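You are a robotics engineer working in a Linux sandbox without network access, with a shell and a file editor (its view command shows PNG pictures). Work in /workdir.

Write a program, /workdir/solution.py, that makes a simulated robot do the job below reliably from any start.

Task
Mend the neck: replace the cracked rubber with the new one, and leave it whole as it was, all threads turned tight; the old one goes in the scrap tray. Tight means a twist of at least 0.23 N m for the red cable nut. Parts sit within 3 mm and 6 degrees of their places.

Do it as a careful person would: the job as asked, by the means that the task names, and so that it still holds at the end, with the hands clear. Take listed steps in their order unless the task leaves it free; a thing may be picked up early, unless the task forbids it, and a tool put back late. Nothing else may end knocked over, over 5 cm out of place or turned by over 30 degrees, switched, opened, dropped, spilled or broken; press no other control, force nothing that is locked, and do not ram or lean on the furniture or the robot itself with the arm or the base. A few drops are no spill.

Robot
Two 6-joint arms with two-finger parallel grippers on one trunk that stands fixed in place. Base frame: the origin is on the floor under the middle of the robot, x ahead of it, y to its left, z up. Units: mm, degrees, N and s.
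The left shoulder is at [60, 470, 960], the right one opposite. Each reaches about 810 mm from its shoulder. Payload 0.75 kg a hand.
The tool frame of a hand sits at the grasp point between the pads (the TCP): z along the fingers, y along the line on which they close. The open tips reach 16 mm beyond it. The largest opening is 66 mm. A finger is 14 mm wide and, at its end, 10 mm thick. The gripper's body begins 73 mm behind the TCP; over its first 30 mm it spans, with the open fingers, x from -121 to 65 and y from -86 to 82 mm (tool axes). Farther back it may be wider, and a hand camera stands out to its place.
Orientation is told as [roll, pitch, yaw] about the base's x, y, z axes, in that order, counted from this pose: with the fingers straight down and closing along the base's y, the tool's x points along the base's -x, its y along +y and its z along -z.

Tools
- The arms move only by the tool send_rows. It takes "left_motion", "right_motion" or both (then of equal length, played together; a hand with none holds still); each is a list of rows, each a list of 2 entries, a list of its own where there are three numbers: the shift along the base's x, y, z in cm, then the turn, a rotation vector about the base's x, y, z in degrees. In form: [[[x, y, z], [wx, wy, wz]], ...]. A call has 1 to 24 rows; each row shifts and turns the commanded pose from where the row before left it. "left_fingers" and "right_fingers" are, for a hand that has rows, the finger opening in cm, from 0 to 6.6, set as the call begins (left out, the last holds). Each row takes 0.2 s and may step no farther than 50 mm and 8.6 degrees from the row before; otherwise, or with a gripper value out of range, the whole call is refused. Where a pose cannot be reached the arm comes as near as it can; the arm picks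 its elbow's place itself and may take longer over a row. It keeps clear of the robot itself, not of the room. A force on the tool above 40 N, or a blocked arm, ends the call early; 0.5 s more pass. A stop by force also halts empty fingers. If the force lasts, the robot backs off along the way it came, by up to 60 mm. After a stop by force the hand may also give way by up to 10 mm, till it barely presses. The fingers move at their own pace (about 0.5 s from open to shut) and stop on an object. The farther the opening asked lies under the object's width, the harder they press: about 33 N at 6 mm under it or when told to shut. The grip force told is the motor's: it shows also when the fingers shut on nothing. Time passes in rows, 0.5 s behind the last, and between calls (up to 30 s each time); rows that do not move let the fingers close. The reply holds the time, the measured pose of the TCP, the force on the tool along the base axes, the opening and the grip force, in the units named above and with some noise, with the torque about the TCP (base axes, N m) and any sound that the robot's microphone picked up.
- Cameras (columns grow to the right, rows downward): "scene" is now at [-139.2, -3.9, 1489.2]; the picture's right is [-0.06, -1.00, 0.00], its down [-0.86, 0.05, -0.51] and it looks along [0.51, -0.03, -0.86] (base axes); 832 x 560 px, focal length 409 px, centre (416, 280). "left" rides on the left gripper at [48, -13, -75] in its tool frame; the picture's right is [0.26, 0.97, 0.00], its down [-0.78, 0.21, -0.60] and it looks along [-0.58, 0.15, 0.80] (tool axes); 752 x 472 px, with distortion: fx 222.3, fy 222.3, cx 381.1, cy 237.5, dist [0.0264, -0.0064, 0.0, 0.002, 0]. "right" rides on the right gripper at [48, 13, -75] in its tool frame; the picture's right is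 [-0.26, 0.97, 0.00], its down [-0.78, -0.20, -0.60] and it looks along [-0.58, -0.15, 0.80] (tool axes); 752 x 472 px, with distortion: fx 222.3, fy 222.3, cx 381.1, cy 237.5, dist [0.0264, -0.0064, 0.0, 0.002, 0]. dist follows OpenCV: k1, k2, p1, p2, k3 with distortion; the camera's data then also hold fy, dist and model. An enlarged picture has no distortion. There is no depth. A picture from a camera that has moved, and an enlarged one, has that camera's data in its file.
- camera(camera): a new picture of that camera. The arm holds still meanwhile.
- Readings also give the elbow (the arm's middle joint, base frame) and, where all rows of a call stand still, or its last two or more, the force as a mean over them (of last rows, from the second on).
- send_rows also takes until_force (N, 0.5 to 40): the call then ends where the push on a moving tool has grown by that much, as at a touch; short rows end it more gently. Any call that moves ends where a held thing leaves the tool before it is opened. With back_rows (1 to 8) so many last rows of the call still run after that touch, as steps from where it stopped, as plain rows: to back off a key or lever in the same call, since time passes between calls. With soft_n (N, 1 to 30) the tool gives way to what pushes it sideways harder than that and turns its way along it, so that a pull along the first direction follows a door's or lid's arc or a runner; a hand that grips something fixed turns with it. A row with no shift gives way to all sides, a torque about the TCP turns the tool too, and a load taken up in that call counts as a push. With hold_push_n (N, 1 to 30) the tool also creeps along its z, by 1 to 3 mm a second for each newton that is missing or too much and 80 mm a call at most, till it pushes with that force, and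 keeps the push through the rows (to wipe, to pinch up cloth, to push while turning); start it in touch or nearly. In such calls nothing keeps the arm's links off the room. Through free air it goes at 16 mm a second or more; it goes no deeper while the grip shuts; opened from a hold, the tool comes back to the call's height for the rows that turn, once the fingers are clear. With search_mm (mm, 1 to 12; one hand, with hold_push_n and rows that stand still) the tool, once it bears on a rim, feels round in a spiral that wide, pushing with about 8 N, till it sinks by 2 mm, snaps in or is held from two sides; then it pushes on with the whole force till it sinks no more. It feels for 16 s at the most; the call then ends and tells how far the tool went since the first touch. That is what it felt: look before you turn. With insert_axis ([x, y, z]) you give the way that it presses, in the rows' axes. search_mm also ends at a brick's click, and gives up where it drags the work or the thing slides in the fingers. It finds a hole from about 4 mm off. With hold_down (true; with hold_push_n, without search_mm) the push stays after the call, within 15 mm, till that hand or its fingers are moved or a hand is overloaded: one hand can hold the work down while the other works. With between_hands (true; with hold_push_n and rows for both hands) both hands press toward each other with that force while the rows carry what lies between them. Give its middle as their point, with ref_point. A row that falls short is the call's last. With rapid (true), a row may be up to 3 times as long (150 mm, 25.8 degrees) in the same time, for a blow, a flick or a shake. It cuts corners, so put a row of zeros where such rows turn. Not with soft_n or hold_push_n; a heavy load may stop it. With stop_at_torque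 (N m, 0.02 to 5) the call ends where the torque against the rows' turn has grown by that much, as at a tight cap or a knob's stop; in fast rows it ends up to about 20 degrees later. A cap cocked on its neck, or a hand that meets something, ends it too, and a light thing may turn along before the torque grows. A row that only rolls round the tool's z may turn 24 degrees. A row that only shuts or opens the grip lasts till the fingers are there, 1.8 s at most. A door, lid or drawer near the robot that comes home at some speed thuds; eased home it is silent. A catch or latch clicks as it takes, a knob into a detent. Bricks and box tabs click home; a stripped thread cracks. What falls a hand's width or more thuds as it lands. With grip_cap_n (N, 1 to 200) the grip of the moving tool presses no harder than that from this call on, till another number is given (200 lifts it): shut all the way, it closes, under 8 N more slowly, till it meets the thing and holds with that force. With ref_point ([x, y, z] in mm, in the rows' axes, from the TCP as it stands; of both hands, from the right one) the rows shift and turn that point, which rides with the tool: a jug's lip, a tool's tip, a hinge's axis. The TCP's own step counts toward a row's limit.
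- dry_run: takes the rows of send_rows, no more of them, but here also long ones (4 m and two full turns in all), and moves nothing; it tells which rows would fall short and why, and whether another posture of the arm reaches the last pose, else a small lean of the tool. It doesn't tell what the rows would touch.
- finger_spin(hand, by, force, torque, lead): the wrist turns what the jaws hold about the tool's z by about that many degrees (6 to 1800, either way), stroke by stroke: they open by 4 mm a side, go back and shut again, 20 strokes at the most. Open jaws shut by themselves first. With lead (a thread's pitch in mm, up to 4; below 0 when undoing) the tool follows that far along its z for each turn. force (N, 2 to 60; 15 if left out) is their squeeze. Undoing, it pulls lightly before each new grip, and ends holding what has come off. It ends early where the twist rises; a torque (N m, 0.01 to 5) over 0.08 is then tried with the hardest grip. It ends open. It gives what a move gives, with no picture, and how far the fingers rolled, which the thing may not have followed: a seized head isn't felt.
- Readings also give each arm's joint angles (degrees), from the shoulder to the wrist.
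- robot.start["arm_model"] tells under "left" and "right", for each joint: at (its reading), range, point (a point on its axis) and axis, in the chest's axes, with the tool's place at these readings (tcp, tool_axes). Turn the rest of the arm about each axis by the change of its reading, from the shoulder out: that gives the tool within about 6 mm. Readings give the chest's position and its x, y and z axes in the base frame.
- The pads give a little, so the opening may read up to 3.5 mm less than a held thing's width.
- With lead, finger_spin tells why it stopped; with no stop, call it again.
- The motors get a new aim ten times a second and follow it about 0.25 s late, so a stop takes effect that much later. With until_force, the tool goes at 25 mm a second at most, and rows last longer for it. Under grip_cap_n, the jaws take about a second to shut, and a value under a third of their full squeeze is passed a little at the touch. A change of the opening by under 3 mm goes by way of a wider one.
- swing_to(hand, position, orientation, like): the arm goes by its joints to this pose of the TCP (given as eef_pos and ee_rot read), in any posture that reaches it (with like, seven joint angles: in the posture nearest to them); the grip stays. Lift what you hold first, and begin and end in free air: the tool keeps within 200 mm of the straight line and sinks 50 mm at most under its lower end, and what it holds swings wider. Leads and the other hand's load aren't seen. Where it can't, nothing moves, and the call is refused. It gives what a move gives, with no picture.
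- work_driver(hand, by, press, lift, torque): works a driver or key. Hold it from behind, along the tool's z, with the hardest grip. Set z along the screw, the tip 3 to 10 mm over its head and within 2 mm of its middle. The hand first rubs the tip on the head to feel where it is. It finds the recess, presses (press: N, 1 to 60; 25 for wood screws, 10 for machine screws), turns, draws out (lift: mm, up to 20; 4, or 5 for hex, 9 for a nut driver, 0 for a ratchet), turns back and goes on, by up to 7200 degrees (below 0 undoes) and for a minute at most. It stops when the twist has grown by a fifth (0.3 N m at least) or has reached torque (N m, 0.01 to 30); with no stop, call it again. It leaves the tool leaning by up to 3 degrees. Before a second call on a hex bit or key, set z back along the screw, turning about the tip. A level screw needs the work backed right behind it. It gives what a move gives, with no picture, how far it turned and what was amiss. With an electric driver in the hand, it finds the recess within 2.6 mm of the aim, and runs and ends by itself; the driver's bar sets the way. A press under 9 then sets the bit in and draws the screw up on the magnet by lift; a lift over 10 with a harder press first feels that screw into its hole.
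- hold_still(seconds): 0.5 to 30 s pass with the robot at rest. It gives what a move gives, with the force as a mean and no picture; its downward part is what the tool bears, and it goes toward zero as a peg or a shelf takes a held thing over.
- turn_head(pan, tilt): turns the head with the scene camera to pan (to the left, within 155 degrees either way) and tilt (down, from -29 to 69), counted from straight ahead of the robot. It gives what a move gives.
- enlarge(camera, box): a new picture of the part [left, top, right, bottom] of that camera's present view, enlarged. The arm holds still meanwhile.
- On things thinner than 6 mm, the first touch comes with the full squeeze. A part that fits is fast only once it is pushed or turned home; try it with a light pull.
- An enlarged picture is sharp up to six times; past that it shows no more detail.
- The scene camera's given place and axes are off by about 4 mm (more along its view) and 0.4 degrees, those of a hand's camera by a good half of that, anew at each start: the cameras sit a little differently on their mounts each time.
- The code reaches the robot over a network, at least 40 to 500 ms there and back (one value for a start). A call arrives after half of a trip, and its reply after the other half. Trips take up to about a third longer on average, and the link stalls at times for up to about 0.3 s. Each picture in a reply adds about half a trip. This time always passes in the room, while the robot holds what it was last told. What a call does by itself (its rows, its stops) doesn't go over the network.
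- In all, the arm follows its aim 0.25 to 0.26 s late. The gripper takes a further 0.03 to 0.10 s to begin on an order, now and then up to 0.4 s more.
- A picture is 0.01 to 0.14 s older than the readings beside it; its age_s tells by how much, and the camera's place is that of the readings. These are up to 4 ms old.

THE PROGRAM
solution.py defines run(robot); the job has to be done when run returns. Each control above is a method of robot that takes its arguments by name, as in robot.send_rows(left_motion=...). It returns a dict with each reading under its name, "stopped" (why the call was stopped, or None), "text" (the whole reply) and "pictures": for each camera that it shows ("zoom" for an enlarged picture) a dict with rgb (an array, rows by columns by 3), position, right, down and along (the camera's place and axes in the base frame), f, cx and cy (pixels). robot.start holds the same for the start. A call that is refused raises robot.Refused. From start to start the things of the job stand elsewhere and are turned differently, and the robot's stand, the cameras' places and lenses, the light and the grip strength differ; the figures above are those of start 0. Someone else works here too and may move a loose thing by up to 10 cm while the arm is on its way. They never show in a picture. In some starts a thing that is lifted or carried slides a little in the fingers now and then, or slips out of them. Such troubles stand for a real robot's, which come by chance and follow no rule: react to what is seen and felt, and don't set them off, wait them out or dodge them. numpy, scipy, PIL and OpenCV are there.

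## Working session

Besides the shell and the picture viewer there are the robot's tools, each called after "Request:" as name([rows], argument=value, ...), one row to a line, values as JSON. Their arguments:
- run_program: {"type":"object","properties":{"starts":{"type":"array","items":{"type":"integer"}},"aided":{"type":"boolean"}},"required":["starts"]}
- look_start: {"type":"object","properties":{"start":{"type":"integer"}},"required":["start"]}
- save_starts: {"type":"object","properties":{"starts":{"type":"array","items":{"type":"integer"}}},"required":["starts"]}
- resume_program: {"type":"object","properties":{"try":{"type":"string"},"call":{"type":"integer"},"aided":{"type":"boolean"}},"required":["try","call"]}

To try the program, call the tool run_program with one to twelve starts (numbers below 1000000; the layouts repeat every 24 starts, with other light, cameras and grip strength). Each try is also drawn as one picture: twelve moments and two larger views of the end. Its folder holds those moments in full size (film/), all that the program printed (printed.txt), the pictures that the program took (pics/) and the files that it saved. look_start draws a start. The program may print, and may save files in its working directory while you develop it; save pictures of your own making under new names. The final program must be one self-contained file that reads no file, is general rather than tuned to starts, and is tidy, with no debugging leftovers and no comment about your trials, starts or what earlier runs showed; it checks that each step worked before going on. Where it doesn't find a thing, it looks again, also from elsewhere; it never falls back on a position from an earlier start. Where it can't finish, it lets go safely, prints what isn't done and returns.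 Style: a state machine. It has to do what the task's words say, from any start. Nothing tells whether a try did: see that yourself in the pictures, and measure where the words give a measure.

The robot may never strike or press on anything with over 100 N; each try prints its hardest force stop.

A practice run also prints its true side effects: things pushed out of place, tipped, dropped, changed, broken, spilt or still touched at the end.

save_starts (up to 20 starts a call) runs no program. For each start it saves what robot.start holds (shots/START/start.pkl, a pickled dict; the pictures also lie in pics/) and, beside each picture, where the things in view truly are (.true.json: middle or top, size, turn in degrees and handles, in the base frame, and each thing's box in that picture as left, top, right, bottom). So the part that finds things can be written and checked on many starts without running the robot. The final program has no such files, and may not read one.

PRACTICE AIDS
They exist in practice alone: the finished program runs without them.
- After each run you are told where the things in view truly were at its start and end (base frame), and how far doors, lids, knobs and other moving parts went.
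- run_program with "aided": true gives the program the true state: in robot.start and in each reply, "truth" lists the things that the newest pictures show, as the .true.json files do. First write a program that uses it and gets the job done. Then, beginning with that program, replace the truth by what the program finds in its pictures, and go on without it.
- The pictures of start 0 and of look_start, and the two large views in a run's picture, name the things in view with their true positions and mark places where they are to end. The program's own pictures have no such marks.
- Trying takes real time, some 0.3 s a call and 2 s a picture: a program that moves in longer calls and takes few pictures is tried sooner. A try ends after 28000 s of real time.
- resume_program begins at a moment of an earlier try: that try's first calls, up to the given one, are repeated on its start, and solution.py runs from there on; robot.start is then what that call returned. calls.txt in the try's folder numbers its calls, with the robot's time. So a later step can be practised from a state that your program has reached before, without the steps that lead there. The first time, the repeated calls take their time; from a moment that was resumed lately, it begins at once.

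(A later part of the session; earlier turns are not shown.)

```bash
cd /workdir && cat src/p2.py
```

```text
# ---------------------------------------------------------------- seeing

TONE_AXES = unit(np.array([[1.0, 1, 1], [1, -1, 0], [1, 1, -2]])) * [[0.4], [1], [1]]


def tone(rgb):
    """Log brightness and two log hues: a step in these is the same in any light."""
    return np.log(np.asarray(rgb, np.float32) + 25) @ TONE_AXES.T.astype(np.float32)


TONES = {name: tone(colour[0]) for name, colour in COLOURS.items()}
HIDDEN = len(COLOURS)
PIXELS_PER_MM = 2.8
COLLAR_POINTS = 24


def alike(colour):
    """The colours that a surface of this one may show."""
    return dict(metal=('metal', 'white'), white=('metal', 'white'), plate=('plate', 'black')).get(colour, (colour,))


def balanced(image):
    """The image in the light in which the mat has its usual colour."""
    few = image[::4, ::4].reshape(-1, 3)
    red, green, blue = np.log(few + 1).T
    mat = few[(np.abs(green - (red + blue) / 2 - 0.17) < 0.09) & (np.abs(red - blue) < 0.36) & (few[:, 1] > 50)]
    if len(mat) < 0.02 * len(few):
        return image
    return image * (COLOURS['mat'][0] / np.median(mat, 0)).astype(np.float32)


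def colour_labels(image):
    tones = tone(image)
    return np.argmin([(((tones - TONES[name]) / np.float32([light, hue, hue])) ** 2).sum(2)
                      for name, (_, light, hue) in COLOURS.items()], 0).astype(np.uint8)


class View:
    """A picture without distortion, with its camera's place."""

    def __init__(self, picture):
        self.eye = np.array(picture['position'], float)
        self.axes = Rotation.from_matrix([picture['right'], picture['down'], picture['along']]).as_matrix()
        self.focal = picture['f']
        self.centre = np.array([picture['cx'], picture['cy']]) - 0.5
        self.image = balanced(cv2.GaussianBlur(np.asarray(picture['rgb'], np.float32), (0, 0), 0.7))
        self.labels = np.pad(colour_labels(self.image)[5:-5, 5:-5], 5, constant_values=HIDDEN)

    def placed(self, eye, axes):
        view = copy.copy(self)
        view.eye, view.axes = eye, axes
        return view

    def pixel(self, points):
        local = (np.asarray(points, float) - self.eye) @ self.axes.T
        return self.centre + self.focal * local[..., :2] / np.maximum(local[..., 2:], 1.0)

    def ray(self, pixels):
        slope = (np.asarray(pixels, float) - self.centre) / self.focal
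        return unit(np.concatenate([slope, np.ones_like(slope[..., :1])], -1) @ self.axes)

    def at_height(self, pixels, height):
        ray = self.ray(pixels)
        return self.eye + ray * (height - self.eye[2]) / ray[..., 2:]

    def colours(self, pixels):
        grid = pixels.astype(np.float32).reshape(len(pixels), -1, 2)
        found = cv2.remap(self.image, grid, None, cv2.INTER_LINEAR, borderMode=cv2.BORDER_REPLICATE)
        return found.reshape(*pixels.shape[:-1], 3)

    def label(self, pixels):
        index = np.clip(np.rint(pixels), 0, np.array(self.labels.shape[::-1]) - 1).astype(int)
        return self.labels[index[..., 1], index[..., 0]]

    def share(self, points, colour):
        """Which share of the points along the last but one axis shows that colour, of those in sight."""
        labels = self.label(self.pixel(points))
        wanted = [list(COLOURS).index(name) for name in alike(colour)]
        return np.isin(labels, wanted).sum(-1) / np.maximum((labels != HIDDEN).sum(-1), 0.5 * labels.shape[-1])

    def in_sight(self, points):
        return (self.label(self.pixel(points)) != HIDDEN).mean(-1)

    def box_round(self, point):
        """The part of a whole view that, enlarged, shows a place as large as the fits want it."""
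        size = np.array(self.labels.shape[::-1])
        half = size / 2 / np.clip(PIXELS_PER_MM * ((point - self.eye) @ self.axes[2]) / self.focal, 1.2, 6)
        centre = np.clip(self.pixel(point), half, size - half)
        return np.r_[centre - half, centre + half].astype(int)

    def without(self, corners, margin=5):
        """The view with the outline of a convex body left out."""
        view = copy.copy(self)
        view.labels = self.labels.copy()
        hull = cv2.convexHull(np.rint(self.pixel(corners)).astype(np.int32))
        cv2.fillConvexPoly(view.labels, hull, HIDDEN)
        cv2.polylines(view.labels, [hull], True, HIDDEN, 2 * margin)
        return view

    def without_solids(self, solids, margin=3):
        view = self
        for solid in solids:
            view = view.without(silhouette(self.eye, solid, 24)[0], margin)
        return view


def segment(a, b, outward, count):
    """Points on a straight edge, with its direction and the way out of the body."""
    share = (np.arange(count)[:, None] + 0.5) / count
    return a + share * (b - a), np.tile(unit(b - a), (count, 1)), np.tile(outward, (count, 1))


def silhouette(eye, solid, count=72):
    """Points on a cylinder's outline as seen from eye, with directions as in segment."""
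    offset = eye - solid.base
    toward = unit(offset - (offset @ solid.axis) * solid.axis + 1e-9)
    across = np.cross(solid.axis, toward)
    distance = offset @ toward
    angle = (np.arange(count)[:, None] + 0.5) * 2 * np.pi / count
    outward = np.cos(angle) * toward + np.sin(angle) * across
    far = distance * np.cos(angle) <= solid.radius
    pieces = [(solid.base + solid.radius * outward + far * solid.height * solid.axis,
               np.cross(solid.axis, outward), outward)]
    if distance > 1.1 * solid.radius:
        graze = np.arccos(solid.radius / distance)
        for side in (1, -1):
            out = np.cos(graze) * toward + side * np.sin(graze) * across
            foot = solid.base + solid.radius * out
            pieces.append(segment(foot, foot + solid.height * solid.axis, out, max(2, int(solid.height / 2.5))))
    return [np.vstack(column) for column in zip(*pieces)]


def ray_depth(eye, rays, solid):
    """How far each ray goes till it meets the cylinder."""
    offset = eye - solid.base
    level, climb = offset @ solid.axis, rays @ solid.axis + 1e-12
    offset, flat = offset - level * solid.axis, rays - climb[:, None] * solid.axis
    a, b = (flat * flat).sum(1) + 1e-12, flat @ offset
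    spread = b * b - a * (offset @ offset - solid.radius ** 2)
    root = np.sqrt(np.maximum(spread, 0))
    caps = np.sort([-level / climb, (solid.height - level) / climb], 0)
    enter, leave = np.maximum((-b - root) / a, caps[0]), np.minimum((-b + root) / a, caps[1])
    return np.where((spread > 0) & (leave > enter) & (enter > 0), enter, np.inf)


Edges = namedtuple('Edges', 'points pixels normals steps')


def edges_of(view, groups, solids=(), fixture=None):
    """The visible points of some outlines, and the step in tone that each should show."""
    points, along, outward = (np.vstack([group[k] for group in groups]) for k in range(3))
    inside = np.concatenate([[group[3]] * len(group[0]) for group in groups])
    pixels = view.pixel(points)
    tangent = unit(view.pixel(points + 0.1 * along) - pixels + 1e-12)
    normals = tangent[:, ::-1] * [-1, 1]
    normals *= np.sign(((view.pixel(points + 0.1 * outward) - pixels) * normals).sum(1))[:, None]
    distance = np.linalg.norm(points - view.eye, axis=1)
    names = np.array([solid.colour for solid in solids] + ['plate', 'mat'])
    keep, beyond = view.label(pixels) != HIDDEN, []
    for offset in (1.0, 3.5):
        rays = view.ray(pixels + offset * normals)
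        plate = np.full(len(rays), np.inf)
        if fixture:
            reach = (TABLE + 10 - view.eye[2]) / rays[:, 2]
            plate = np.where(fixture.on_plate(view.eye + reach[:, None] * rays) & (reach > 0), reach, plate)
        depths = np.array([ray_depth(view.eye, rays, s) for s in solids] + [plate, np.full(len(rays), 1e4)])
        keep &= depths.min(0) > distance - 3
        beyond.append(names[depths.argmin(0)])
    keep &= (beyond[0] == beyond[1]) & (beyond[0] != inside)
    steps = np.array([TONES[b] - TONES[a] for a, b in zip(inside[keep], beyond[0][keep])]).reshape(-1, 3)
    return Edges(points[keep], pixels[keep], normals[keep], steps)


def find_edges(view, edges, reach):
    """Seek each expected edge along its normal; gives the pixels found and how well they match."""
    pace = 0.5 if reach < 8 else 1.0
    half = int(2 / pace)
    offsets = pace * np.arange(-int(reach / pace) - half - 2, int(reach / pace) + half + 3)
    lines = edges.pixels[:, None] + offsets[:, None] * edges.normals[:, None]
    sideways = (edges.normals[:, ::-1] * [-1.5, 1.5])[:, None]
    profile = sum(view.colours(lines + k * sideways) for k in (-1, 0, 1)) / 3
    tones = tone(profile)
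    step = tones[:, 2 * half:] - tones[:, :-2 * half]
    size = (step * unit(edges.steps)[:, None]).sum(2)
    alike = np.clip(size / (np.linalg.norm(step, axis=2) + 1e-6), 0, 1) ** 2
    alike *= np.clip(2 * size / np.linalg.norm(edges.steps, axis=1)[:, None], 0, 1)
    slope = np.linalg.norm(profile[:, 2:] - profile[:, :-2], axis=2)[:, half - 1:-half + 1] / (2 * pace)
    before, here, after = slope[:, :-2], slope[:, 1:-1], slope[:, 2:]
    match = ((here >= after) & (here > before)) * alike[:, 1:-1] * np.minimum(here / 5, 1)
    offsets = offsets[half + 1:-half - 1]
    best = np.arange(len(match)), (match * np.exp(-0.72 * (offsets / reach) ** 2)).argmax(1)
    bend = np.minimum(before[best] - 2 * here[best] + after[best], -1e-6)
    shift = offsets[best[1]] + pace * np.clip(0.5 * (before[best] - after[best]) / bend, -1, 1)
    return edges.pixels + shift[:, None] * edges.normals, np.where(match[best] > 0.2, match[best], 0)


def register(view, outline, pivot, spread, reaches):
    """Move the camera about pivot till the outline lies on the picture's edges.

    spread tells how far it may be off, in mm and degrees along and about the axes.
    Gives the view as moved and the share of the outline that is confirmed.
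    """
    prior = np.diag(np.r_[spread[:3], np.radians(spread[3:])] ** -2.0)
    change, moved, share = np.zeros(6), view, 0.0
    for reach in reaches:
        edges = outline(moved)
        if len(edges.points) < 15:
            return moved, 0.0
        found, match = find_edges(moved, edges, reach)
        scale = max(reach / 3, 0.7)
        for _ in range(3):
            miss = ((moved.pixel(edges.points) - found) * edges.normals).sum(1)
            local = (edges.points - moved.eye) @ moved.axes.T
            slant = -(edges.normals * local[:, :2]).sum(1) / local[:, 2]
            pull = np.c_[edges.normals, slant] * moved.focal / local[:, 2:] @ moved.axes
            jacobian = -np.c_[pull, np.cross(edges.points - pivot - change[:3], pull)]
            weight = match / (1 + (miss / scale) ** 2) ** 2 / scale ** 2
            change -= np.linalg.solve(jacobian.T @ (jacobian * weight[:, None]) + prior,
                                      jacobian.T @ (weight * miss) + prior @ change)
            swing = turn(change[3:])
            moved = view.placed(pivot + change[:3] + swing @ (view.eye - pivot), view.axes @ swing.T)
        share = float(np.mean((match > 0) & (np.abs(miss) < 1.2)))
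    return moved, share


def fixture_outline(fixture):
    solids = fixture.solids()

    def outline(view):
        groups = [(*silhouette(view.eye, s), s.colour) for s in solids if s.radius > ROD_RADIUS]
        return edges_of(view, groups + fixture.plate_edges(view.eye), solids, fixture)
    return outline


def fit_part(view, part, middle, spread, reaches, fixture):
    """The true middle of an upright part that should be there, and the share of its outline that is confirmed."""
    solids = solids_of(part, middle)
    scene = solids + fixture.solids()

    def outline(moved):
        return edges_of(moved, [(*silhouette(moved.eye, s), s.colour) for s in solids], scene, fixture)
    moved, share = register(view, outline, middle, spread, reaches)
    return view.eye + view.axes.T @ moved.axes @ (middle - moved.eye), share


def arcs(*spans):
    """Points and directions on arcs round z, each given by radius, height, first and last angle, and count."""
    r, z, angle = np.vstack([[(r, z, a) for a in np.radians(np.linspace(*span))] for r, z, *span in spans]).T
    outward = np.c_[np.cos(angle), np.sin(angle), 0 * angle]
    return r[:, None] * outward + z[:, None] * UP, np.cross(UP, outward)


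def rims(part, collar_up=False, mouth_points=16):
    """The round edges that show from above and from +x, about the middle of the part's widest piece."""
    radius, half = part.radius, part.height - middle_height(part)
    top, mouth = (half + NUT_COLLAR - 0.5, COLLAR_MOUTH) if collar_up else (half, part.mouth)
    spans = [(radius, part.chamfer - half, -65, 65, 26), (radius, half - 0.8, -75, 75, 16),
             (radius - 0.8, half, -75, 75, 16), (radius, half - part.chamfer, 80, 280, 40),
             (mouth, top, 0, 340, mouth_points), (BORE, top - mouth + BORE, 80, 280, mouth_points - 2)]
    return arcs(*spans, *[(COLLAR_RADIUS, top, 0, 345, COLLAR_POINTS)] * collar_up)


def edge_strength(view, blur):
    """A function that rates closed lines by the contrast across them, whatever the colours."""
    image = cv2.GaussianBlur(100 * np.log(view.image + 25), (0, 0), blur)
    dx, dy = (cv2.Sobel(image, cv2.CV_32F, k, 1 - k, ksize=1) * max(blur, 1) / 2 for k in (1, 0))
    tensor = np.dstack([(dx * dx).mean(2), (dx * dy).mean(2), (dy * dy).mean(2)])

    def strength(points, along):
        pixels = view.pixel(points)
        u, v = np.moveaxis(unit(view.pixel(points + 0.1 * along) - pixels), -1, 0)
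        xx, xy, yy = np.moveaxis(cv2.remap(tensor, pixels.astype(np.float32), None, cv2.INTER_LINEAR), -1, 0)
        across = np.maximum(xx * v * v - 2 * xy * u * v + yy * u * u, 0)
        return np.log1p(np.sqrt(across) * (across / (xx + yy + 0.1)) ** 2).mean(1)
    return strength


def combinations(*values):
    return np.stack(np.meshgrid(*values), -1).reshape(-1, len(values)).astype(float)


def climb(rate, start, steps, paces=(1, 1, 1, 0.5, 0.5, 0.5, 0.25, 0.25, 0.12)):
    """The best numbers near start, sought in ever shorter steps, and their rating."""
    star = combinations(*[[-1, 0, 1]] * len(start)) * steps
    for pace in paces:
        tries = start + pace * star
        ratings = rate(tries)
        start = tries[ratings.argmax()]
    return start, ratings.max()


def facing_frames(axes, toward):
    """For each axis three rows: the way toward the camera across it, the way to the side, and itself."""
    side = unit(np.cross(axes, toward) + 1e-9)
    return np.stack([np.cross(side, axes), side, axes], 1)


def fit_held(view, part, middle, frame):
    """Middle, axis and edge strength of a part that may have slid and tipped between the pads.

    The z of frame is where its axis should be, and the y is the line on which the fingers close.
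    """
    toward = unit((view.eye - middle) @ frame * [1, 0, 1])
    slides = np.array([np.cross([0, 1, 0], toward), toward, [0, 1, 0]]) @ frame.T
    points, along = rims(part)

    def placed(changes):
        axes = turn(np.radians(changes[:, [4, 3, 3]] * [1, 1, 0]))[:, :, 2] @ frame.T
        return middle + changes[:, :3] @ slides, axes

    def rate(changes):
        middles, axes = placed(changes)
        frames = facing_frames(axes, view.eye - middles)
        doubt = 0.002 * ((changes / [3, 2, 0.4, 8, 1]) ** 2).sum(1)
        return strength(middles[:, None] + points @ frames, along @ frames) - doubt

    tries = combinations(np.arange(-10, 10.1, 0.5), np.arange(-8, 9, 2), [0], np.arange(-36, 37, 3), [0])
    strength = edge_strength(view, 1.6)
    start = tries[rate(tries).argmax()]
    strength = edge_strength(view, 0.5)
    change, rating = climb(rate, start, [0.3, 1, 0.3, 1.5, 0.8])
    (middle,), (axis,) = placed(change[None])
    return middle, axis, rating


Sighting = namedtuple('Sighting', 'rating middle axis')


def fit_loose(view, part, middle, floor, collar_up):
    """The sighting of a part that lies near middle in any way, with that end toward the camera."""
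    radius, half = part.radius, part.height - middle_height(part)
    toward = unit(view.eye - middle)
    slides = facing_frames(toward[None], view.axes[0])[0]
    points, along = rims(part, collar_up, 40 if part is NUT else 16)
    for side in (1, -1):
        wall = segment(np.array([0, side * radius, -half]), np.array([0, side * radius, half]), UP, 6)
        points, along = np.r_[wall[0], points], np.r_[wall[1], along]
    inside, outside = (arcs((radius + by, half + by, 90, 270, 14), (radius + by, -half - by, -90, 90, 14))[0]
                       for by in (-1.8, 2.2))
    if part is NUT:
        inside = np.r_[inside, ring([COLLAR_RADIUS - 2], (half + NUT_COLLAR - 1.5) * (1 if collar_up else -1))]

    def placed(changes):
        return middle + changes[:, :3] @ slides, turn(np.radians(changes[:, 3:]) @ slides[:2]) @ toward

    def rate(changes):
        middles, axes = placed(changes)
        frames = facing_frames(axes, view.eye - middles)
        within, without = (view.share(middles[:, None] + p @ frames, part.colour) for p in (inside, outside))
        rise = axes[:, 2] * (-1 if collar_up else 1)
        aloft = middles[:, 2] - depth_below(part, rise) - floor
        doubt = (np.minimum(aloft, 0) / 20) ** 2 + (np.maximum(aloft, 0) / 60) ** 2
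        doubt += 0.25 * np.minimum(np.abs(np.sin(2 * np.arccos(np.clip(rise, -1, 1)))) / 0.5, 1) ** 2
        doubt += np.maximum(np.linalg.norm(changes[:, 3:], axis=1) - 92, 0)
        return strength(middles[:, None] + points @ frames, along @ frames) + within - without - doubt

    near = np.arange(-4, 5) * radius / 7
    tries = combinations(near, near, [0, 20], *[np.arange(-90, 91, 15)] * 2)
    tries = tries[np.linalg.norm(tries[:, 3:], axis=1) < 95]
    strength = edge_strength(view, 3.0)
    ratings, starts = rate(tries), []
    for _ in range(5):
        start = tries[ratings.argmax()]
        ratings[np.linalg.norm(tries[:, 3:] - start[3:], axis=1) < 40] = -np.inf
        starts.append(climb(rate, start, [1, 1, 5, 5, 5], (1, 1, 1, 1, 0.5))[0])
    strength = edge_strength(view, 0.8)
    change, rating = max((climb(rate, start, [0.5, 0.5, 2, 3, 3]) for start in starts), key=lambda found: found[1])
    (middle,), (axis,) = placed(change[None])
    if collar_up:
        frame = facing_frames(axis[None], view.eye - middle)
        collar_rim, = strength(middle + points[-COLLAR_POINTS:] @ frame, along[-COLLAR_POINTS:] @ frame)
        return Sighting(rating + 0.4 * (collar_rim - 1), middle, -axis)
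    return Sighting(rating, middle, axis)


def ring(radii, height, count=12):
    angle = 2 * np.pi * np.arange(count) / count
    return np.vstack([np.c_[r * np.cos(angle + r), r * np.sin(angle + r), np.full(count, height)] for r in radii])


def grid(centre, half, pace):
    """Places on the floor plan round a centre, shaped to be added to a list of points."""
    steps = pace * np.arange(-int(half / pace), int(half / pace) + 1)
    x, y = np.meshgrid(centre[0] + steps, centre[1] + steps)
    return np.c_[x.ravel(), y.ravel(), np.zeros(x.size)][:, None]


def best_place(score, places):
    """The middle of the best scoring places, and their score."""
    best = score.argmax()
    near = (score >= score[best] - 0.03) & (np.linalg.norm(places[:, 0] - places[best], axis=1) < 15)
    return places[near, 0].mean(0), float(score[best])


def spot_neck(view, centre, half):
    """The whole neck, known by its red nut on the blue plate over the dark base."""
    places = grid(centre, half, 4)
    score = view.share(places + ring((8, 11), seat(10) - 0.5), 'red')
    score *= np.minimum(2 * view.share(places + ring((19, 24), seat(8)), 'blue'), 1)
    score *= 0.5 + np.minimum(view.share(places + ring((42, 52), PLATE_TOP), 'plate'), 0.5)
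    return best_place(score, places)


def plate_yaw(view, origin):
    """How the square base plate is turned, up to quarter turns, from its dark corners."""
    corners = np.vstack([np.array([[55, 55, 0], [55, 38, 0], [38, 55, 0]]) @ about_z(90 * k) for k in range(4)])
    yaws = np.arange(-45, 45, 3)
    score = view.share(origin + PLATE_TOP * UP + corners @ np.array([about_z(yaw).T for yaw in yaws]), 'plate')
    best = np.exp(4j * np.radians(yaws[score >= score.max() - 0.06]))
    return np.degrees(np.angle(best.mean())) / 4


def label_turn(view, fixture):
    """The quarter turns, in degrees, that bring the base plate's white label to where it is seen."""
    label = np.array([[x, y, PLATE_TOP] for x in (-53, -45) for y in np.linspace(-30, 30, 9)]) @ fixture.axes.T
    view = view.without_solids(fixture.solids())
    return max((0, 90, 180, -90), key=lambda by: view.share(fixture.origin + label @ about_z(by).T, 'white'))


def top_face(part):
    """Points on the top of a part that rests at the origin."""
    return ring(np.linspace(7.5, part.radius - 2.5, 3), part.height)


def spot_part(view, part, places):
    """How much each place looks like that part lying flat on it with something else round it."""
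    inner = view.share(places + top_face(part), part.colour)
    score = np.zeros(len(places))
    likely = inner > 0.3
    if likely.any():
        away = unit((places[likely] - view.eye) * [1, 1, 0])
        rim = ring([part.radius + 5], 0, 24)
        around = places[likely] + rim + ((away * rim).sum(2) > 0)[..., None] * part.height * UP
        other = 1 - view.share(around, part.colour)
        ground = view.share(around, 'mat') + view.share(around, 'yellow')
        score[likely] = inner[likely] * other * (0.5 + 0.5 * ground)
    return score


def spot_tray(view, centre, half):
    """Middle, turn and score of the yellow tray."""
    places = grid(centre, half, 10)
    places = places[view.share(places + ring((10, 25, 40), 755), 'yellow') > 0.5]
    if not len(places):
        return None, 0.0, 0.0
    places = grid(np.median(places[:, 0], 0), 45, 3)
    side = np.linspace(-0.8, 0.8, 7)
    frame = np.array([[a, b] for s in (-1, 1) for k in side for a, b in ((s, k), (k, s))])
    inner, outer = (np.c_[frame * (TRAY_HALF + by), np.full(len(frame), TRAY_TOP - 1)] for by in (-3, 5))
    found = []
    for yaw in range(0, 180, 6):
        inside, outside = (places + points @ about_z(yaw).T for points in (inner, outer))
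        near = ((outside - places) * (view.eye - places)).sum(2, where=[True, True, False]) > 0
        outside[near, 2] = TABLE
        found.append((*best_place(view.share(inside, 'yellow') * (1 - view.share(outside, 'yellow')), places), yaw))
    middle, score, yaw = max(found, key=lambda entry: entry[1])
    return middle, yaw, score
```

```bash
cd /workdir && cat dev/phantoms.py; python3 dev/phantoms.py 2>&1 | tail -80; ls runs | tail -5; ls runs/028* | head
```

```text
import pickle,sys,glob,re,numpy as np
from collections import defaultdict
def vec(s): return np.array([float(x) for x in s.split()])
real,fake=[],[]
for r in sys.argv[1:]:
  for d in sorted(glob.glob(f'/workdir/runs/{r}_start*')):
    L=pickle.load(open(d+'/log.pkl','rb')); txt=open(d+'/log.txt').read().splitlines()
    rod=np.array([t for t in L[0]['truth'] if t['name']=='neck disc'][0]['centre'])*[1,1,0]
    o=vec([l for l in txt if 'survey [' in l][0].split('[')[1].split(']')[0])
    for i,l in enumerate(txt):
        if l.split()[2:3]==['spot'] and i+2<len(txt) and ' loose ' in txt[i+2]:
            name=l.split('spot ')[1].split(' [')[0]; score=float(l.split(']')[1]); c=int(txt[i+2].split()[0])
            m=vec(txt[i+2].split('[')[1].split(']')[0]); rating=max(float(x) for x in txt[i+2].split('[')[3].split(']')[0].split(','))
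            T=[t for e in L[max(c-3,0):c+1] for t in e.get('truth') or [] if name in t['name'] and 'centre' in t and (name!='rubber' or 'cracked' not in t['name'])]
            T=[t for t in T if np.linalg.norm((t['centre']-rod)[:2])>3 and np.linalg.norm((t['centre']-rod-m+o)[:2])<22]
            cam='H' if L[c]['call'][1]['camera']=='scene' else 'h'
            (real if T else fake).append((name,cam,score,rating,T[0]['tilt'] if T else None,d[-3:],(m-o).round()))
seen=set()
print('real',len(real))
for q in sorted(real,key=lambda q:q[2]):
    k=(q[5],q[0],q[1],round(q[6][0]/20),round(q[6][1]/20))
    if k not in seen and (q[2]<0.7 or q[3]<2.9): seen.add(k); print('  ',*q)
print('fake',len(fake))
by=defaultdict(list)
for q in fake:
    if q[3]>2.3: by[q[0],q[1],q[5],round(q[6][0]/60),round(q[6][1]/60)].append(q)
for k,v in sorted(by.items(),key=lambda kv:-max(q[2] for q in kv[1])): print('  ',k[:3],len(v),max(q[2] for q in v),max(q[3] for q in v),v[0][6])
real 0
fake 0
028_start217
028_start218
028_start219
028_start220
028_start221
runs/028_start212:
calls.txt
film
film.png
fit_0007_001.jpg
fit_0007_002.jpg
fit_0011_003.jpg
fit_0012_004.jpg
fit_0017_005.jpg
fit_0018_006.jpg
```

```bash
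cd /workdir && python3 dev/phantoms.py 024 025 026 027 028 2>&1 | tail -70; grep -n -E "Setback|spot|loose|fetch" runs/028_start221/log.txt | sed -n 1,200p | cut -c1-170 | tail -90
```

```text
real 49
   rubber H 0.32 1.7 90 213 [-229.  -74.  768.]
   cable nut h 0.38 1.69 0 t43 [-183.  -73.  754.]
   rubber H 0.39 1.64 90 213 [-230.  -74.  770.]
   rubber h 0.44 2.43 90 213 [-225.  -74.  764.]
   bushing H 0.57 3.68 0 214 [-32.  45. 760.]
   head plate h 0.66 2.74 166 221 [ 24.  84. 751.]
   cracked rubber h 0.7 2.73 145 218 [ 25. -62. 760.]
   cable nut h 0.74 2.36 90 215 [ 89. 145. 756.]
fake 319
   ('bushing', 'h', '214') 5 0.65 2.64 [156.  18. 758.]
   ('cracked rubber', 'h', '217') 2 0.55 2.68 [-96. 640. 763.]
   ('cracked rubber', 'h', '217') 2 0.48 2.37 [-141.  693.  768.]
   ('bushing', 'h', '221') 5 0.47 2.79 [  0. -13. 887.]
   ('bushing', 'h', '214') 1 0.45 2.93 [ 21. 330. 750.]
   ('neck disc', 'H', 't49') 6 0.43 2.74 [ 348. -207.  772.]
   ('cracked rubber', 'h', '217') 2 0.43 2.37 [199. 210. 763.]
   ('neck disc', 'H', 't49') 7 0.42 2.75 [235. 400. 770.]
   ('neck disc', 'h', 't49') 5 0.42 2.48 [260. 228. 769.]
   ('neck disc', 'H', 't49') 1 0.4 2.5 [196.  62. 765.]
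   ('bushing', 'h', '214') 2 0.4 2.58 [  78. -234.  758.]
   ('neck disc', 'H', 't49') 6 0.39 2.94 [244. 227. 769.]
   ('neck disc', 'H', 't49') 1 0.38 2.46 [209. 465. 762.]
   ('bushing', 'h', '221') 10 0.38 2.82 [-49.  19. 766.]
   ('cracked rubber', 'h', '217') 5 0.37 2.51 [-116.  275.  761.]
   ('bushing', 'H', '221') 2 0.37 2.41 [ 20.   9. 887.]
   ('rubber', 'h', '213') 4 0.36 2.46 [   9. -268.  763.]
   ('bushing', 'H', '214') 5 0.36 2.65 [ 30.  10. 886.]
   ('rubber', 'h', '213') 1 0.35 2.34 [   4. -349.  762.]
   ('cracked rubber', 'h', '217') 1 0.35 2.35 [-92. 260. 772.]
   ('cracked rubber', 'h', '217') 1 0.35 2.41 [ 73. 386. 767.]
   ('rubber', 'h', '213') 3 0.34 2.46 [  36. -135.  768.]
   ('rubber', 'h', '213') 4 0.32 2.51 [-152. -134.  765.]
   ('rubber', 'h', '213') 1 0.31 2.85 [ -83. -373.  760.]
   ('cracked rubber', 'h', '217') 1 0.31 2.34 [199. 209. 764.]
   ('bushing', 'h', '212') 1 0.3 2.43 [ -81. -233.  761.]
   ('rubber', 'H', '213') 5 0.3 2.68 [122. 650. 765.]
   ('rubber', 'h', '213') 3 0.3 2.6 [ -90. -243.  763.]
   ('rubber', 'h', '213') 1 0.3 2.33 [-107. -296.  760.]
   ('bushing', 'H', '214') 1 0.3 2.8 [161.  16. 753.]
   ('bushing', 'H', '221') 1 0.3 3.28 [146.  62. 753.]
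   ('rubber', 'h', '213') 5 0.28 2.52 [ -67. -244.  763.]
   ('bushing', 'h', '214') 1 0.28 2.52 [-47.   8. 768.]
   ('bushing', 'h', '221') 1 0.28 2.56 [ 42.  18. 897.]
   ('bushing', 'H', '214') 3 0.27 2.75 [149. 696. 752.]
   ('rubber', 'H', '213') 5 0.26 2.65 [140. 530. 764.]
   ('bushing', 'H', '221') 1 0.26 3.35 [ 11.  34. 886.]
   ('bushing', 'H', '214') 7 0.24 2.61 [147. 206. 752.]
   ('bushing', 'H', '214') 2 0.24 3.66 [213. 344. 752.]
   ('bushing', 'h', '214') 2 0.24 2.69 [213. 348. 753.]
   ('bushing', 'H', '214') 1 0.23 3.66 [212. 320. 752.]
   ('cracked rubber', 'h', '218') 1 0.23 2.45 [-10. -46. 849.]
   ('rubber', 'H', '213') 5 0.22 3.09 [ -50. -240.  764.]
   ('rubber', 'h', '213') 1 0.22 2.35 [-216. -305.  763.]
   ('rubber', 'h', '213') 1 0.22 2.52 [ 116. -454.  765.]
   ('bushing', 'H', '214') 2 0.21 2.59 [ 174. -204.  752.]
   ('cracked rubber', 'H', '217') 1 0.21 2.32 [-112.  291.  765.]
   ('cracked rubber', 'h', '218') 1 0.21 2.93 [  8.  26. 846.]
   ('rubber', 'h', '213') 1 0.2 2.63 [-158. -355.  760.]
   ('cracked rubber', 'h', '217') 1 0.2 2.49 [235. 294. 770.]
202:291 t587 loose [497.9 230.6 767.1] [18.1 53.9  4.2] [1.42]
214:306 t632 == fetch
215:306 t632 fetch bushing [359.2 214.8 747. ] [ 0.  0. 57.] left (12, 0) 0.0
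221:318 t656 Setback in put_on: the held thing left the tool
228:323 t662 == fetch
231:325 t666 spot bushing [499.  131.2 874.6] 0.37
233:326 t666 loose [497.8 134.6 886.8] [25.7 37.1 34.8] [2.4]
234:326 t666 spot bushing [518.5 166.5 752. ] 0.33
236:327 t666 loose [509.  169.8 762.5] [ 12.7 -55.6  -0.9] [2.1]
237:327 t666 spot bushing [625. 177. 740.] 0.3
239:328 t666 loose [624.3 187.5 752.7] [40.2 -1.6 40.4] [3.28]
241:328 t666 == fetch
242:328 t666 Setback in fetch: the bushing is out of reach
249:333 t690 == fetch
252:335 t695 spot bushing [499.  131.2 874.6] 0.37
254:336 t695 loose [497.8 134.6 886.8] [25.7 37.1 34.8] [2.41]
255:336 t695 spot bushing [518.5 166.5 752. ] 0.33
257:337 t695 loose [508.6 169.6 762.8] [ 13.3 -55.4  -0.6] [2.1]
258:337 t695 spot bushing [488.  147.  874.6] 0.26
260:338 t695 loose [489.3 160.1 886.3] [40.3 -5.6 39.9] [3.35]
262:338 t695 == fetch
263:338 t695 fetch bushing [489.3 160.1 886.3] [40.3 -5.6 39.9] left (0, 30) 102.8
265:343 t718 loose [487.4 160.7 851.5] [ -9.6 -56.1  -2.2] [-0.32]
266:344 t718 spot bushing [433.8 146.6 752. ] 0.25
268:345 t718 loose [428.7 144.9 766.1] [56.9  0.4 -2.9] [2.61]
269:345 t718 spot bushing [433.8 107.6 752. ] 0.23
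271:346 t718 loose [428.8 116.3 766.9] [56.9  0.4 -3. ] [2.64]
272:346 t718 spot bushing [434.5 127.9 752. ] 0.21
274:347 t718 loose [428.6 131.6 764.2] [56.9  0.2 -2.8] [2.62]
275:347 t718 fetch bushing [428.8 116.3 766.9] [-56.9  -0.4   3. ] left (40, 45) 230.4
277:352 t742 loose [448.3 111.  763.9] [-36.9 -21.5 -37.8] [2.54]
278:353 t742 spot bushing [500.8 121.3 874.6] 0.29
280:354 t742 loose [478.3 112.6 886.6] [  8.3   3.6 -56.3] [2.45]
281:354 t742 spot bushing [499.8 138.3 874.6] 0.28
283:355 t742 loose [519.6 144.2 896.7] [ 10.9 -55.9  -2.6] [2.56]
284:355 t742 spot bushing [470.8 108.3 874.6] 0.27
286:356 t742 loose [475.4 110.4 885.6] [  8.3   4.4 -56.2] [2.64]
287:356 t742 fetch bushing [475.4 110.4 885.6] [-8.3 -4.4 56.2] left (22, 90) 38.12
289:362 t769 loose [479.6 126.  884.7] [-51.7  24.1   0.3] [1.94]
290:363 t769 spot bushing [523.4  66.9 746. ] 0.25
292:364 t769 loose [532.5  72.5 755.1] [52.   4.2 22.9] [1.44]
293:364 t769 spot bushing [434.4 120.4 752. ] 0.23
295:365 t769 loose [428.  119.3 765.3] [57.  -0.1 -0.6] [2.75]
296:365 t769 spot bushing [433.4 140.4 752. ] 0.21
298:366 t769 loose [428.  135.3 763.9] [57.  -0.5 -0.7] [2.74]
299:366 t769 fetch bushing [428.  119.3 765.3] [-57.    0.1   0.6] left (46, 60) 256.27
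301:371 t794 loose [444.4 117.2 766. ] [33.1  7.9 45.7] [2.72]
302:372 t794 spot bushing [491.  116.3 874.6] 0.47
304:373 t794 loose [478.  105.2 884.3] [  8.9 -55.8  -7.8] [2.26]
305:373 t794 spot bushing [485.  141.8 874.6] 0.38
307:374 t794 loose [512.6 147.8 880.2] [  8.2   0.4 -56.4] [2.18]
308:374 t794 spot bushing [467.  105.3 874.6] 0.32
310:375 t794 loose [459.6 101.6 887.3] [  8.8 -55.8  -7.9] [2.79]
311:375 t794 fetch bushing [459.6 101.6 887.3] [-8.8 55.8  7.9] left (-28, 135) 138.14
313:382 t826 loose [445.4 109.4 855.3] [-56.1   3.7   9.6] [0.15]
314:383 t826 spot bushing [432.6 146.6 752. ] 0.38
316:384 t826 loose [433.3 139.7 788.2] [-56.1   0.5  10.1] [2.63]
317:384 t826 spot bushing [429.6 161.6 752. ] 0.33
319:385 t826 loose [430.  145.1 769.1] [-56.1  -1.6   9.8] [2.29]
320:385 t826 spot bushing [429.6 103.1 752. ] 0.27
322:386 t826 loose [426.9 106.  764.2] [56.5  0.3 -7.3] [2.68]
323:386 t826 fetch bushing [426.9 106.  764.2] [-56.5  -0.3   7.3] right (46, -45) 237.02
325:394 t860 loose [411.3 105.9 764.5] [36.9  0.3 43.5] [2.37]
326:395 t860 spot bushing [476.9 147.  874.6] 0.47
328:396 t860 loose [469.9 147.  893.3] [-19.3  52.9  -9. ] [2.61]
329:396 t860 spot bushing [461.4 140.5 874.6] 0.32
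331:397 t860 loose [457.5 141.7 888.7] [-19.4  52.9  -8.4] [2.68]
332:397 t860 spot bushing [487.5 111.4 874.6] 0.3
334:398 t860 loose [486.8 114.3 878.2] [ 10.1   8.3 -55.5] [1.96]
335:398 t860 Setback in fetch: the bushing does not lie still
339:400 t882 == fetch
340:400 t882 fetch bushing [457.5 141.7 888.7] [ 19.4 -52.9   8.4] left (-10, -30) 158.25
342:406 t895 loose [448.3 142.6 885.1] [-52.3 -22.5   2.4] [1.71]
343:407 t895 spot bushing [435.  110.2 752. ] 0.3
345:408 t895 loose [430.5 115.2 766.5] [57.   0.7 -0.4] [2.72]
346:408 t895 spot bushing [436.5 129.7 752. ] 0.29
348:409 t895 loose [430.4 131.9 767.4] [57.   0.4 -0.4] [2.78]
349:409 t895 spot bushing [434.5 146.7 752. ] 0.28
351:410 t895 loose [430.4 145.4 768.7] [57.   0.2 -0.4] [2.82]
352:410 t895 fetch bushing [430.4 145.4 768.7] [-57.   -0.2   0.4] left (46, 60) 267.91
353:415 t923 Setback in fetch: stopped in row 7 (left hand): the force on the tool passed its limit at 47 N (the readings are from after the stop); the commanded pose is 
357:418 t928 == fetch
358:418 t928 fetch bushing [430.4 145.4 768.7] [-57.   -0.2   0.4] left (46, 60) 267.91
359:422 t933 Setback in fetch: stopped in row 7 (left hand): the force on the tool passed its limit at 52 N (the readings are from after the stop); the commanded pose is 
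363:425 t938 == fetch
364:425 t938 fetch bushing [430.4 145.4 768.7] [-57.   -0.2   0.4] left (46, 60) 267.91
365:429 t943 Setback in fetch: stopped in row 7 (left hand): the force on the tool passed its limit at 51 N (the readings are from after the stop); the commanded pose is 
369:432 t948 == fetch
370:432 t948 fetch bushing [430.4 145.4 768.7] [-57.   -0.2   0.4] left (46, 60) 267.91
371:436 t954 Setback in fetch: stopped in row 7 (left hand): the force on the tool passed its limit at 52 N (the readings are from after the stop); the commanded pose is 
```

```bash
cd /workdir && cat > dev/costs.py <<'EOF'
import sys,glob
rows=[]
for r in sys.argv[1:]:
  for d in sorted(glob.glob(f'/workdir/runs/{r}_start*')):
    try: txt=open(d+'/log.txt').read().splitlines()
    except Exception: continue
    last=None
    for i,l in enumerate(txt):
        w=l.split()
        if w[2:3]==['fetch']: last=l
        if last and (w[2:3]==['pick'] or 'Setback in fetch' in l):
            cost=float(last.split()[-1])
            nxt=txt[i+1] if i+1<len(txt) else ''
            if cost>45: rows.append((cost,d[-12:],' '.join(last.split()[3:])[:100],' '.join(w[2:])[:60],' '.join(nxt.split()[2:])[:40]))
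            last=None
for q in sorted(rows): print(*q,sep=' | ')
EOF
python3 dev/costs.py 023 024 025 026 027 028
```

```text
58.6 | /024_start43 | cable nut [240.7 48. 751.6] [ 0. 0. 57.] left (28, -105) 58.6 | pick cable nut [ 5.5 -0. 7.7] 28.15 28.5 | == carry
62.06 | 028_start218 | cracked rubber [458.7 11.6 760. ] [ -0.3 -32.9 46.5] right (46, 45) 62.06 | pick cracked rubber [ 6.1 0. 11.4] 11.42 46.7 | == carry
66.13 | 028_start217 | neck disc [391.3 8.6 756. ] [ 3.5 -21.6 52.6] right (34, 45) 66.13 | pick neck disc [ 4.9 -0. 14.5] 11.98 55.8 | == carry
83.75 | 028_start213 | rubber [ 542. -331.8 764.6] [-21.4 -48.8 20.3] right (-28, -135) 83.75 | Setback in fetch: the rubber is not where it was seen | == give_up
92.26 | 028_start213 | rubber [ 389.2 -102.4 759.5] [-19.3 -49.7 20.1] right (-28, -150) 92.26 | Setback in fetch: the rubber is not where it was seen | == recover
105.4 | 028_start217 | cracked rubber [508.2 464.4 766.9] [ 54.6 -16.2 2.3] left (-28, -15) 105.4 | Setback in fetch: the cracked rubber is not where it was see | == give_up
113.32 | 028_start213 | rubber [ 361.1 -121.7 763.8] [-0.2 57. 1.3] right (-28, 45) 113.32 | pick rubber [4.3 0. 9.2] 58.9 0.1 | Setback in fetch: the fingers did not ge
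114.38 | 028_start213 | rubber [ 359. -121.2 766. ] [ 0.2 57. 0.9] right (-28, 45) 114.38 | pick rubber [ 3.3 0. 11.2] 59.14 0.1 | Setback in fetch: the fingers did not ge
114.98 | /026_start49 | neck disc [674.9 296.9 773.9] [-10.6 54.9 11.1] left (-28, 135) 114.98 | Setback in fetch: the neck disc is out of reach | == recover
115.01 | 028_start213 | rubber [ 357.4 -121.3 762. ] [ 0.4 57. 1. ] right (-28, 45) 115.01 | pick rubber [ 3.7 -0. 10.3] 59.17 0.0 | Setback in fetch: the fingers did not ge
118.83 | /026_start49 | neck disc [679.6 299. 769.4] [-10.5 55.1 10.1] left (-28, 135) 118.83 | Setback in fetch: the neck disc is out of reach | == give_up
119.07 | /026_start49 | neck disc [679.6 298.9 769.4] [-10.4 55.1 10.2] left (-28, 135) 119.07 | Setback in fetch: the neck disc is out of reach | == recover
119.07 | /026_start49 | neck disc [679.6 298.9 769.4] [-10.4 55.1 10.2] left (-28, 135) 119.07 | Setback in fetch: the neck disc is out of reach | == recover
119.07 | /026_start49 | neck disc [679.6 298.9 769.4] [-10.4 55.1 10.2] left (-28, 135) 119.07 | Setback in fetch: the neck disc is out of reach | == recover
119.14 | /026_start49 | neck disc [679.9 299.2 769.2] [-10.4 55.1 10.2] left (-28, 135) 119.14 | Setback in fetch: the neck disc is out of reach | == recover
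147.68 | 028_start217 | cracked rubber [339.6 719.1 763.3] [-23. -51.1 10.3] left (-28, 30) 147.68 | Setback in fetch: the cracked rubber is not where it was see | == recover
148.29 | 028_start217 | cable nut [468.5 130.7 758.3] [ 0. 0. 57.] left (46, -60) 148.29 | pick cable nut [5.4 0. 4.2] 46.03 28.6 | == carry
177.04 | 028_start218 | cracked rubber [439.9 100.4 845.8] [-56.9 -2.5 0.5] left (-28, -120) 177.04 | Setback in fetch: the cracked rubber is not where it was see | == recover
179.06 | 028_start213 | rubber [ 267.6 -232.9 759.7] [-48.5 22. 20.2] right (-28, -75) 179.06 | Setback in fetch: the rubber is out of reach | == recover
237.02 | 028_start221 | bushing [426.9 106. 764.2] [-56.5 -0.3 7.3] right (46, -45) 237.02 | Setback in fetch: the bushing does not lie still | == recover
256.37 | 028_start215 | cable nut [519.8 267.3 757.8] [ 8.8 -55.7 8.2] left (22, -45) 256.37 | pick cable nut [3. 0. 8.6] 111.82 29.3 | == carry
267.91 | 028_start221 | bushing [430.4 145.4 768.7] [-57. -0.2 0.4] left (46, 60) 267.91 | Setback in fetch: stopped in row 7 (left hand): the force on | == give_up
267.91 | 028_start221 | bushing [430.4 145.4 768.7] [-57. -0.2 0.4] left (46, 60) 267.91 | Setback in fetch: stopped in row 7 (left hand): the force on | == recover
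267.91 | 028_start221 | bushing [430.4 145.4 768.7] [-57. -0.2 0.4] left (46, 60) 267.91 | Setback in fetch: stopped in row 7 (left hand): the force on | == recover
267.91 | 028_start221 | bushing [430.4 145.4 768.7] [-57. -0.2 0.4] left (46, 60) 267.91 | Setback in fetch: stopped in row 7 (left hand): the force on | == recover
294.54 | 028_start214 | bushing [645.7 384.9 751.8] [39.6 -0.4 41. ] left (-28, 165) 294.54 | Setback in fetch: the bushing is out of reach | == recover
299.75 | 028_start214 | bushing [645.4 366.9 752. ] [39.5 -0.2 41.1] left (-28, 165) 299.75 | Setback in fetch: the bushing is out of reach | == recover
374.0 | 028_start215 | cable nut [403.4 349.1 745.3] [ -0. -0. -57.] left (-28, 0) 374.0 | pick cable nut [ 2. -0. 15.3] 151.99 28.7 | == carry
383.0 | /024_start27 | cable nut [430.7 189.1 745.4] [ -0. -0. -57.] left (-28, 75) 383.0 | pick cable nut [ 3.4 0. 14.3] 152.11 28.4 | == carry
```

```bash
cd /workdir && cat dev/hook.py dev/x_grem2.py dev/strip.py dev/summ.py; ls dev
```

```text
# ---- dev hook
import sys, pickle, time, traceback
LIMIT = 2200
class _Spy:
    def __init__(s, robot):
        s._r = robot; s.start = robot.start; s.Refused = robot.Refused; s.log = []; s.last = dict(robot.start); s.npic = 0
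        s.log.append(s._strip(robot.start, ('start', {})))
    def _strip(s, r, call):
        e = {k: v for k, v in r.items() if k != 'pictures'}
        e['pics'] = {c: {k: v for k, v in p.items() if k != 'rgb'} for c, p in r.get('pictures', {}).items()}
        e['call'] = call; return e
    def __getattr__(s, name):
        f = getattr(s._r, name)
        def call(**kw):
            if s.last['t'] > LIMIT: raise RuntimeError('time limit')
            r = f(**kw); s.last.update(r); s.log.append(s._strip(r, (name, kw))); return r
        return call
_run = run
SPY = None
class _Out:
    def __init__(s): s.f = open('log.txt', 'w'); s.nl = True
    def write(s, t):
        if s.nl and t.strip(): s.f.write('%d t%.0f ' % (len(SPY.log) - 1, SPY.last['t']))
        s.nl = t.endswith('\n'); s.f.write(t); s.f.flush()
    def flush(s): pass
_reg = register; _nreg = [0]
def register(view, outline, pivot, spread, reaches):
    moved, share = _reg(view, outline, pivot, spread, reaches)
    im = np.clip(view.image, 0, 255).astype(np.uint8)[:, :, ::-1].copy()
    e = outline(moved)
    if len(e.points):
        f, m = find_edges(moved, e, 2)
        for p, q, w in zip(e.pixels, f, m):
            cv2.circle(im, (int(p[0] * 16), int(p[1] * 16)), 16, (0, 255, 0) if w > 0 and np.linalg.norm(p - q) < 1.2 else (255, 0, 255), -1, cv2.LINE_AA, 4)
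    cv2.putText(im, '%.2f' % share, (5, 460), 0, 0.7, (0, 255, 255), 2)
    _nreg[0] += 1
    cv2.imwrite('fit_%04d_%03d.jpg' % (len(SPY.log) - 1, _nreg[0]), im)
    return moved, share
def run(robot):
    global SPY
    np.set_printoptions(precision=1, suppress=True, linewidth=220)
    SPY = _Spy(robot); out = sys.stdout; sys.stdout = _Out()
    try:
        _run(SPY)
    except Exception:
        traceback.print_exc(file=sys.stdout); print('CRASH', file=out)
    finally:
        sys.stdout = out; pickle.dump(SPY.log, open('log.pkl', 'wb'))
        print(''.join(open('log.txt').readlines()[-2:])[-300:])

# ---- dev gremlin: deliberate drops to exercise the recovery
import random
QUOTA = {'cable nut': 1, 'bushing': 1, 'head plate': 1, 'rubber': 1, 'neck disc': 1, 'cracked rubber': 1}
CHANCE, STOP_AT = 0.3, 0
class G: job = None; rows = None; rnd = None; quota = dict(QUOTA)
_init = Job.__init__
def _i(self, robot):
    _init(self, robot); G.job = self; G.quota = dict(QUOTA); G.rows = None
    G.rnd = random.Random(int(abs(robot.start['left_eef_pos'][0]) * 10 + robot.start['right_eef_pos'][2] * 100))
Job.__init__ = _i
_carry = Job.carry
def carry(self):
    name = self.item.part.name
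    if G.quota.get(name, 0) > 0 and abs(self.held_lean() - 12) < 20 and G.rnd.random() < CHANCE:
        G.quota[name] -= 1; G.rows = G.rnd.randint(1, 9)
    return _carry(self)
Job.carry = carry
_plan = Job.plan
def plan(self):
    state = _plan(self); G.rows = None
    if STOP_AT and len(self.fixture.parts) <= STOP_AT and state == self.take_off: print('test over'); return None
    return state
Job.plan = plan
_send = Arm.send
def send(self, aims, rapid=False, **o):
    if G.rows is None or not G.job.hold: return _send(self, aims, rapid, **o)
    if G.rows >= len(aims) - 3: G.rows = max(G.rows - (len(aims) - 3), 1); return _send(self, aims, rapid, **o)
    k, G.rows = G.rows, None
    _send(self, aims[:k], rapid, **o)
    print('GREMLIN', G.job.item.part.name, (self.pose.point - G.job.fixture.origin).round())
    try: _send(self, aims[k:k + 2], rapid, **{self.side + '_fingers': min(6.6, G.job.item.part.radius / 5 + 0.6)})
    except Setback: pass
    self.fingers(0); self.aim = None
    raise Setback('the held thing left the tool')
Arm.send = send
import re,sys
s=sys.stdin.read()
s=re.sub(r"def note\(\*words\):\n.*\n\n\n","",s)
s=re.sub(r"(?m)^ *note\(.*\n","",s)
assert 'note(' not in s
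sys.stdout.write(s)
import pickle,sys,glob,numpy as np
for d in sorted(glob.glob(f'/workdir/runs/{sys.argv[1]}_start*'),key=lambda d:int(d.split('start')[1])):
    L=pickle.load(open(d+'/log.pkl','rb')); txt=open(d+'/log.txt').read().splitlines()
    sv=[l for l in txt if 'survey [' in l][0]; o=np.array([float(x) for x in sv.split('[')[1].split(']')[0].split()])
    turns=[l for l in txt if ' turn ' in l][-2:]
    print(d.split('/')[-1],' | '.join('%s %s'%(l.split()[3],l.split(']')[1].strip()) for l in turns))
    for l in txt:
        if 'Setback' in l or 'bad hold' in l or 'CRASH' in l or 'Not done' in l:
            c=int(l.split()[0]); extra=''
            if 'left the tool' in l:
                e=L[c]; side='left' if 'left_motion' in e['call'][1] else 'right'; extra=np.round(np.array(e[side+'_eef_pos'])-o)
                extra=str(extra)+' '+[m for m in txt if ' pick ' in m and int(m.split()[0])<=c or '== undo' in m][-1].split('[')[0].split('pick')[-1]
            print('    ',l.replace('; the commanded pose is now the measured one','')[:120],extra)
    last=None
    for i,e in enumerate(L):
        for t in e.get('truth') or []:
            if t['name']=='neck scrap':
                p=np.array(t['top'])
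                if last is not None and np.linalg.norm(p-last)>1.9: print('     tray moved at',i,p-last)
                last=p
a1.py
a2.py
a3.py
a4.py
a5.py
a6.py
a7.py
a8.py
acc.py
acc2.py
arm0.py
base.py
costs.py
e1.py
e2.py
e3.py
e4.py
e5.py
e6.py
falls.py
grab_fetch.py
grab_held.py
grab_moves.py
grab_neck.py
held2.py
heldlib.py
hook.py
ins.py
ins2.py
kin.py
kin2.py
lg.sh
lib.py
mont.py
necklib.py
phantoms.py
plan_sim.py
replay.py
shares.py
src_013
src_014
src_015
src_019
src_021
src_022
src_026
src_028
stats.py
strip.py
summ.py
t_cast.py
t_col.py
t_cover.py
t_lab.py
t_look.py
t_look2.py
t_loose.py
t_survey.py
tr.py
tt.py
tumlib.py
v0.py
v1.py
v2.py
wr.py
x1.py
x2.py
x_drop.py
x_grem.py
x_grem2.py
x_ins.py
x_post.py
x_tq.py
xm.py
```

```bash
cd /workdir && cat dev/replay.py; ls runs/028_start221/pics | sed -n '1,6p;$p'; ls runs/028_start221/pics | wc -l
```

```text
# offline replay of the neck sightings of a run, with other priors; prints held-part errors against the truth
import glob,json,pickle,sys,os
for _f in sorted(glob.glob('/workdir/src/p*.py')): exec(compile(open(_f).read(),_f,'exec'))
np.set_printoptions(precision=1,suppress=True,linewidth=220)
def note(*a): pass
def load(f):
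    j=json.load(open(f.replace('.png','.json'))); j['rgb']=cv2.imread(f)[:,:,::-1].copy(); return j
BY={p.name:p for p in WHOLE_NECK+[CRACKED]}
def replay(d):
    L=pickle.load(open(d+'/log.pkl','rb')); txt=open(d+'/log.txt').read().splitlines()
    files=dict(zip([i for i,e in enumerate(L) if e['call'][0]=='enlarge'],sorted(glob.glob(d+'/pics/*_zoom.png'))))
    class R:
        start=dict(L[0]); start['pictures']={c:load(f'{d}/pics/000_{c}.png') for c in ('left','right')}; c=0
        def enlarge(s,camera,box): return {'pictures':{'zoom':load(files[s.c])}}
    r=R(); job=Job(r); sv=[l for l in txt if 'survey [' in l][0]
    o=np.array([float(x) for x in sv.split('[')[1].split(']')[0].split()]); yaw=float(sv.split(']')[1].split()[0])
    rod=np.array([t for t in L[0]['truth'] if t['name']=='neck disc'][0]['centre'])*[1,1,0]
    job.fixture=Fixture(o,yaw,WHOLE_NECK); notes={}
    for l in txt: notes.setdefault(int(l.split()[0]),[]).append(l.split(None,2)[2])
    arms={a.side:a for a in job.arms}; first=set(); last={}; out=[]; pick=None; truth={}
    for c,e in enumerate(L):
        r.c=c; N=notes.get(c,[])
        for a in job.arms:
            if a.side+'_eef_pos' in e: a.sense(e)
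        for t in e.get('truth') or []:
            if 'centre' in t and flat_distance(np.array(t['centre']),rod)<2 and t['centre'][2]<906 and abs(t['centre'][2]-900)>0: pass
        for n in N:
            if n.startswith('pick '):
                pt=np.array([float(x) for x in n.split('[')[1].split(']')[0].split()]); lean=np.radians(float(n.split(']')[1].split()[0]))
                pick=BY[n[5:n.index('[')].strip()],Pose(pt,-np.array([np.sin(lean),0,np.cos(lean)]))
        if e['call'][0]!='enlarge' or e['call'][1]['camera']=='scene': continue
        arm=job.arm=arms[e['call'][1]['camera']]
        if e['call'][1]['box']==[250,100,510,263]: arm.calibrate(); continue
        if not any(n.startswith('neck ') for n in N): continue
        T=[t for t in e['truth'] if 'centre' in t]
        tops=[t['centre'][2] for t in T if flat_distance(np.array(t['centre']),rod)<2.5 and t['centre'][2]<906]
        count=sum(job.fixture.place(k)[2]<max(tops)+3 for k in range(10)); parts=list(WHOLE_NECK)
        if any(t['name']=='cracked rubber' and flat_distance(np.array(t['centre']),rod)<3 for t in T): parts[4]=CRACKED
        job.fixture.parts=parts[:count]
        held=any(n.startswith('held ') for n in N); job.hold=pick[1] if held else None; job.item=Item(pick[0],0) if held else None
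        try: view=job.sight_neck(arm,arm.side not in first)
        except Setback as s: print(c,s); continue
        first.add(arm.side)
        if held:
            job.sight_held(view); m=job.held_pose().point-o
            t=min(T,key=lambda t:np.linalg.norm(t['centre']-rod-m)); err=m-(t['centre']-rod)
            if pick[0] is NUT: err[2]-=middle_height(NUT)-8.5
            away=unit((o-arm.chain.shoulder)*[1,1,0]); out.append((c,arm.side,pick[0].name,count,np.array([err@away,err@np.cross(UP,away),err[2]])))
    return out
if __name__=='__main__':
    if len(sys.argv)>2: exec(sys.argv[2])
    E=[]
    for d in sorted(glob.glob('/workdir/runs/'+sys.argv[1])):
        for c,side,name,count,err in replay(d):
            E.append(err)
            if np.linalg.norm(err[:2])>1.6 or abs(err[2])>2.5: print(d[-7:],c,side,name,count,err)
    E=np.array(E); np.set_printoptions(precision=2); print(len(E),'mean',E.mean(0),'sd',E.std(0))
000_left.json
000_left.png
000_right.json
000_right.png
000_scene.json
000_scene.png
464_zoom.png
194
```

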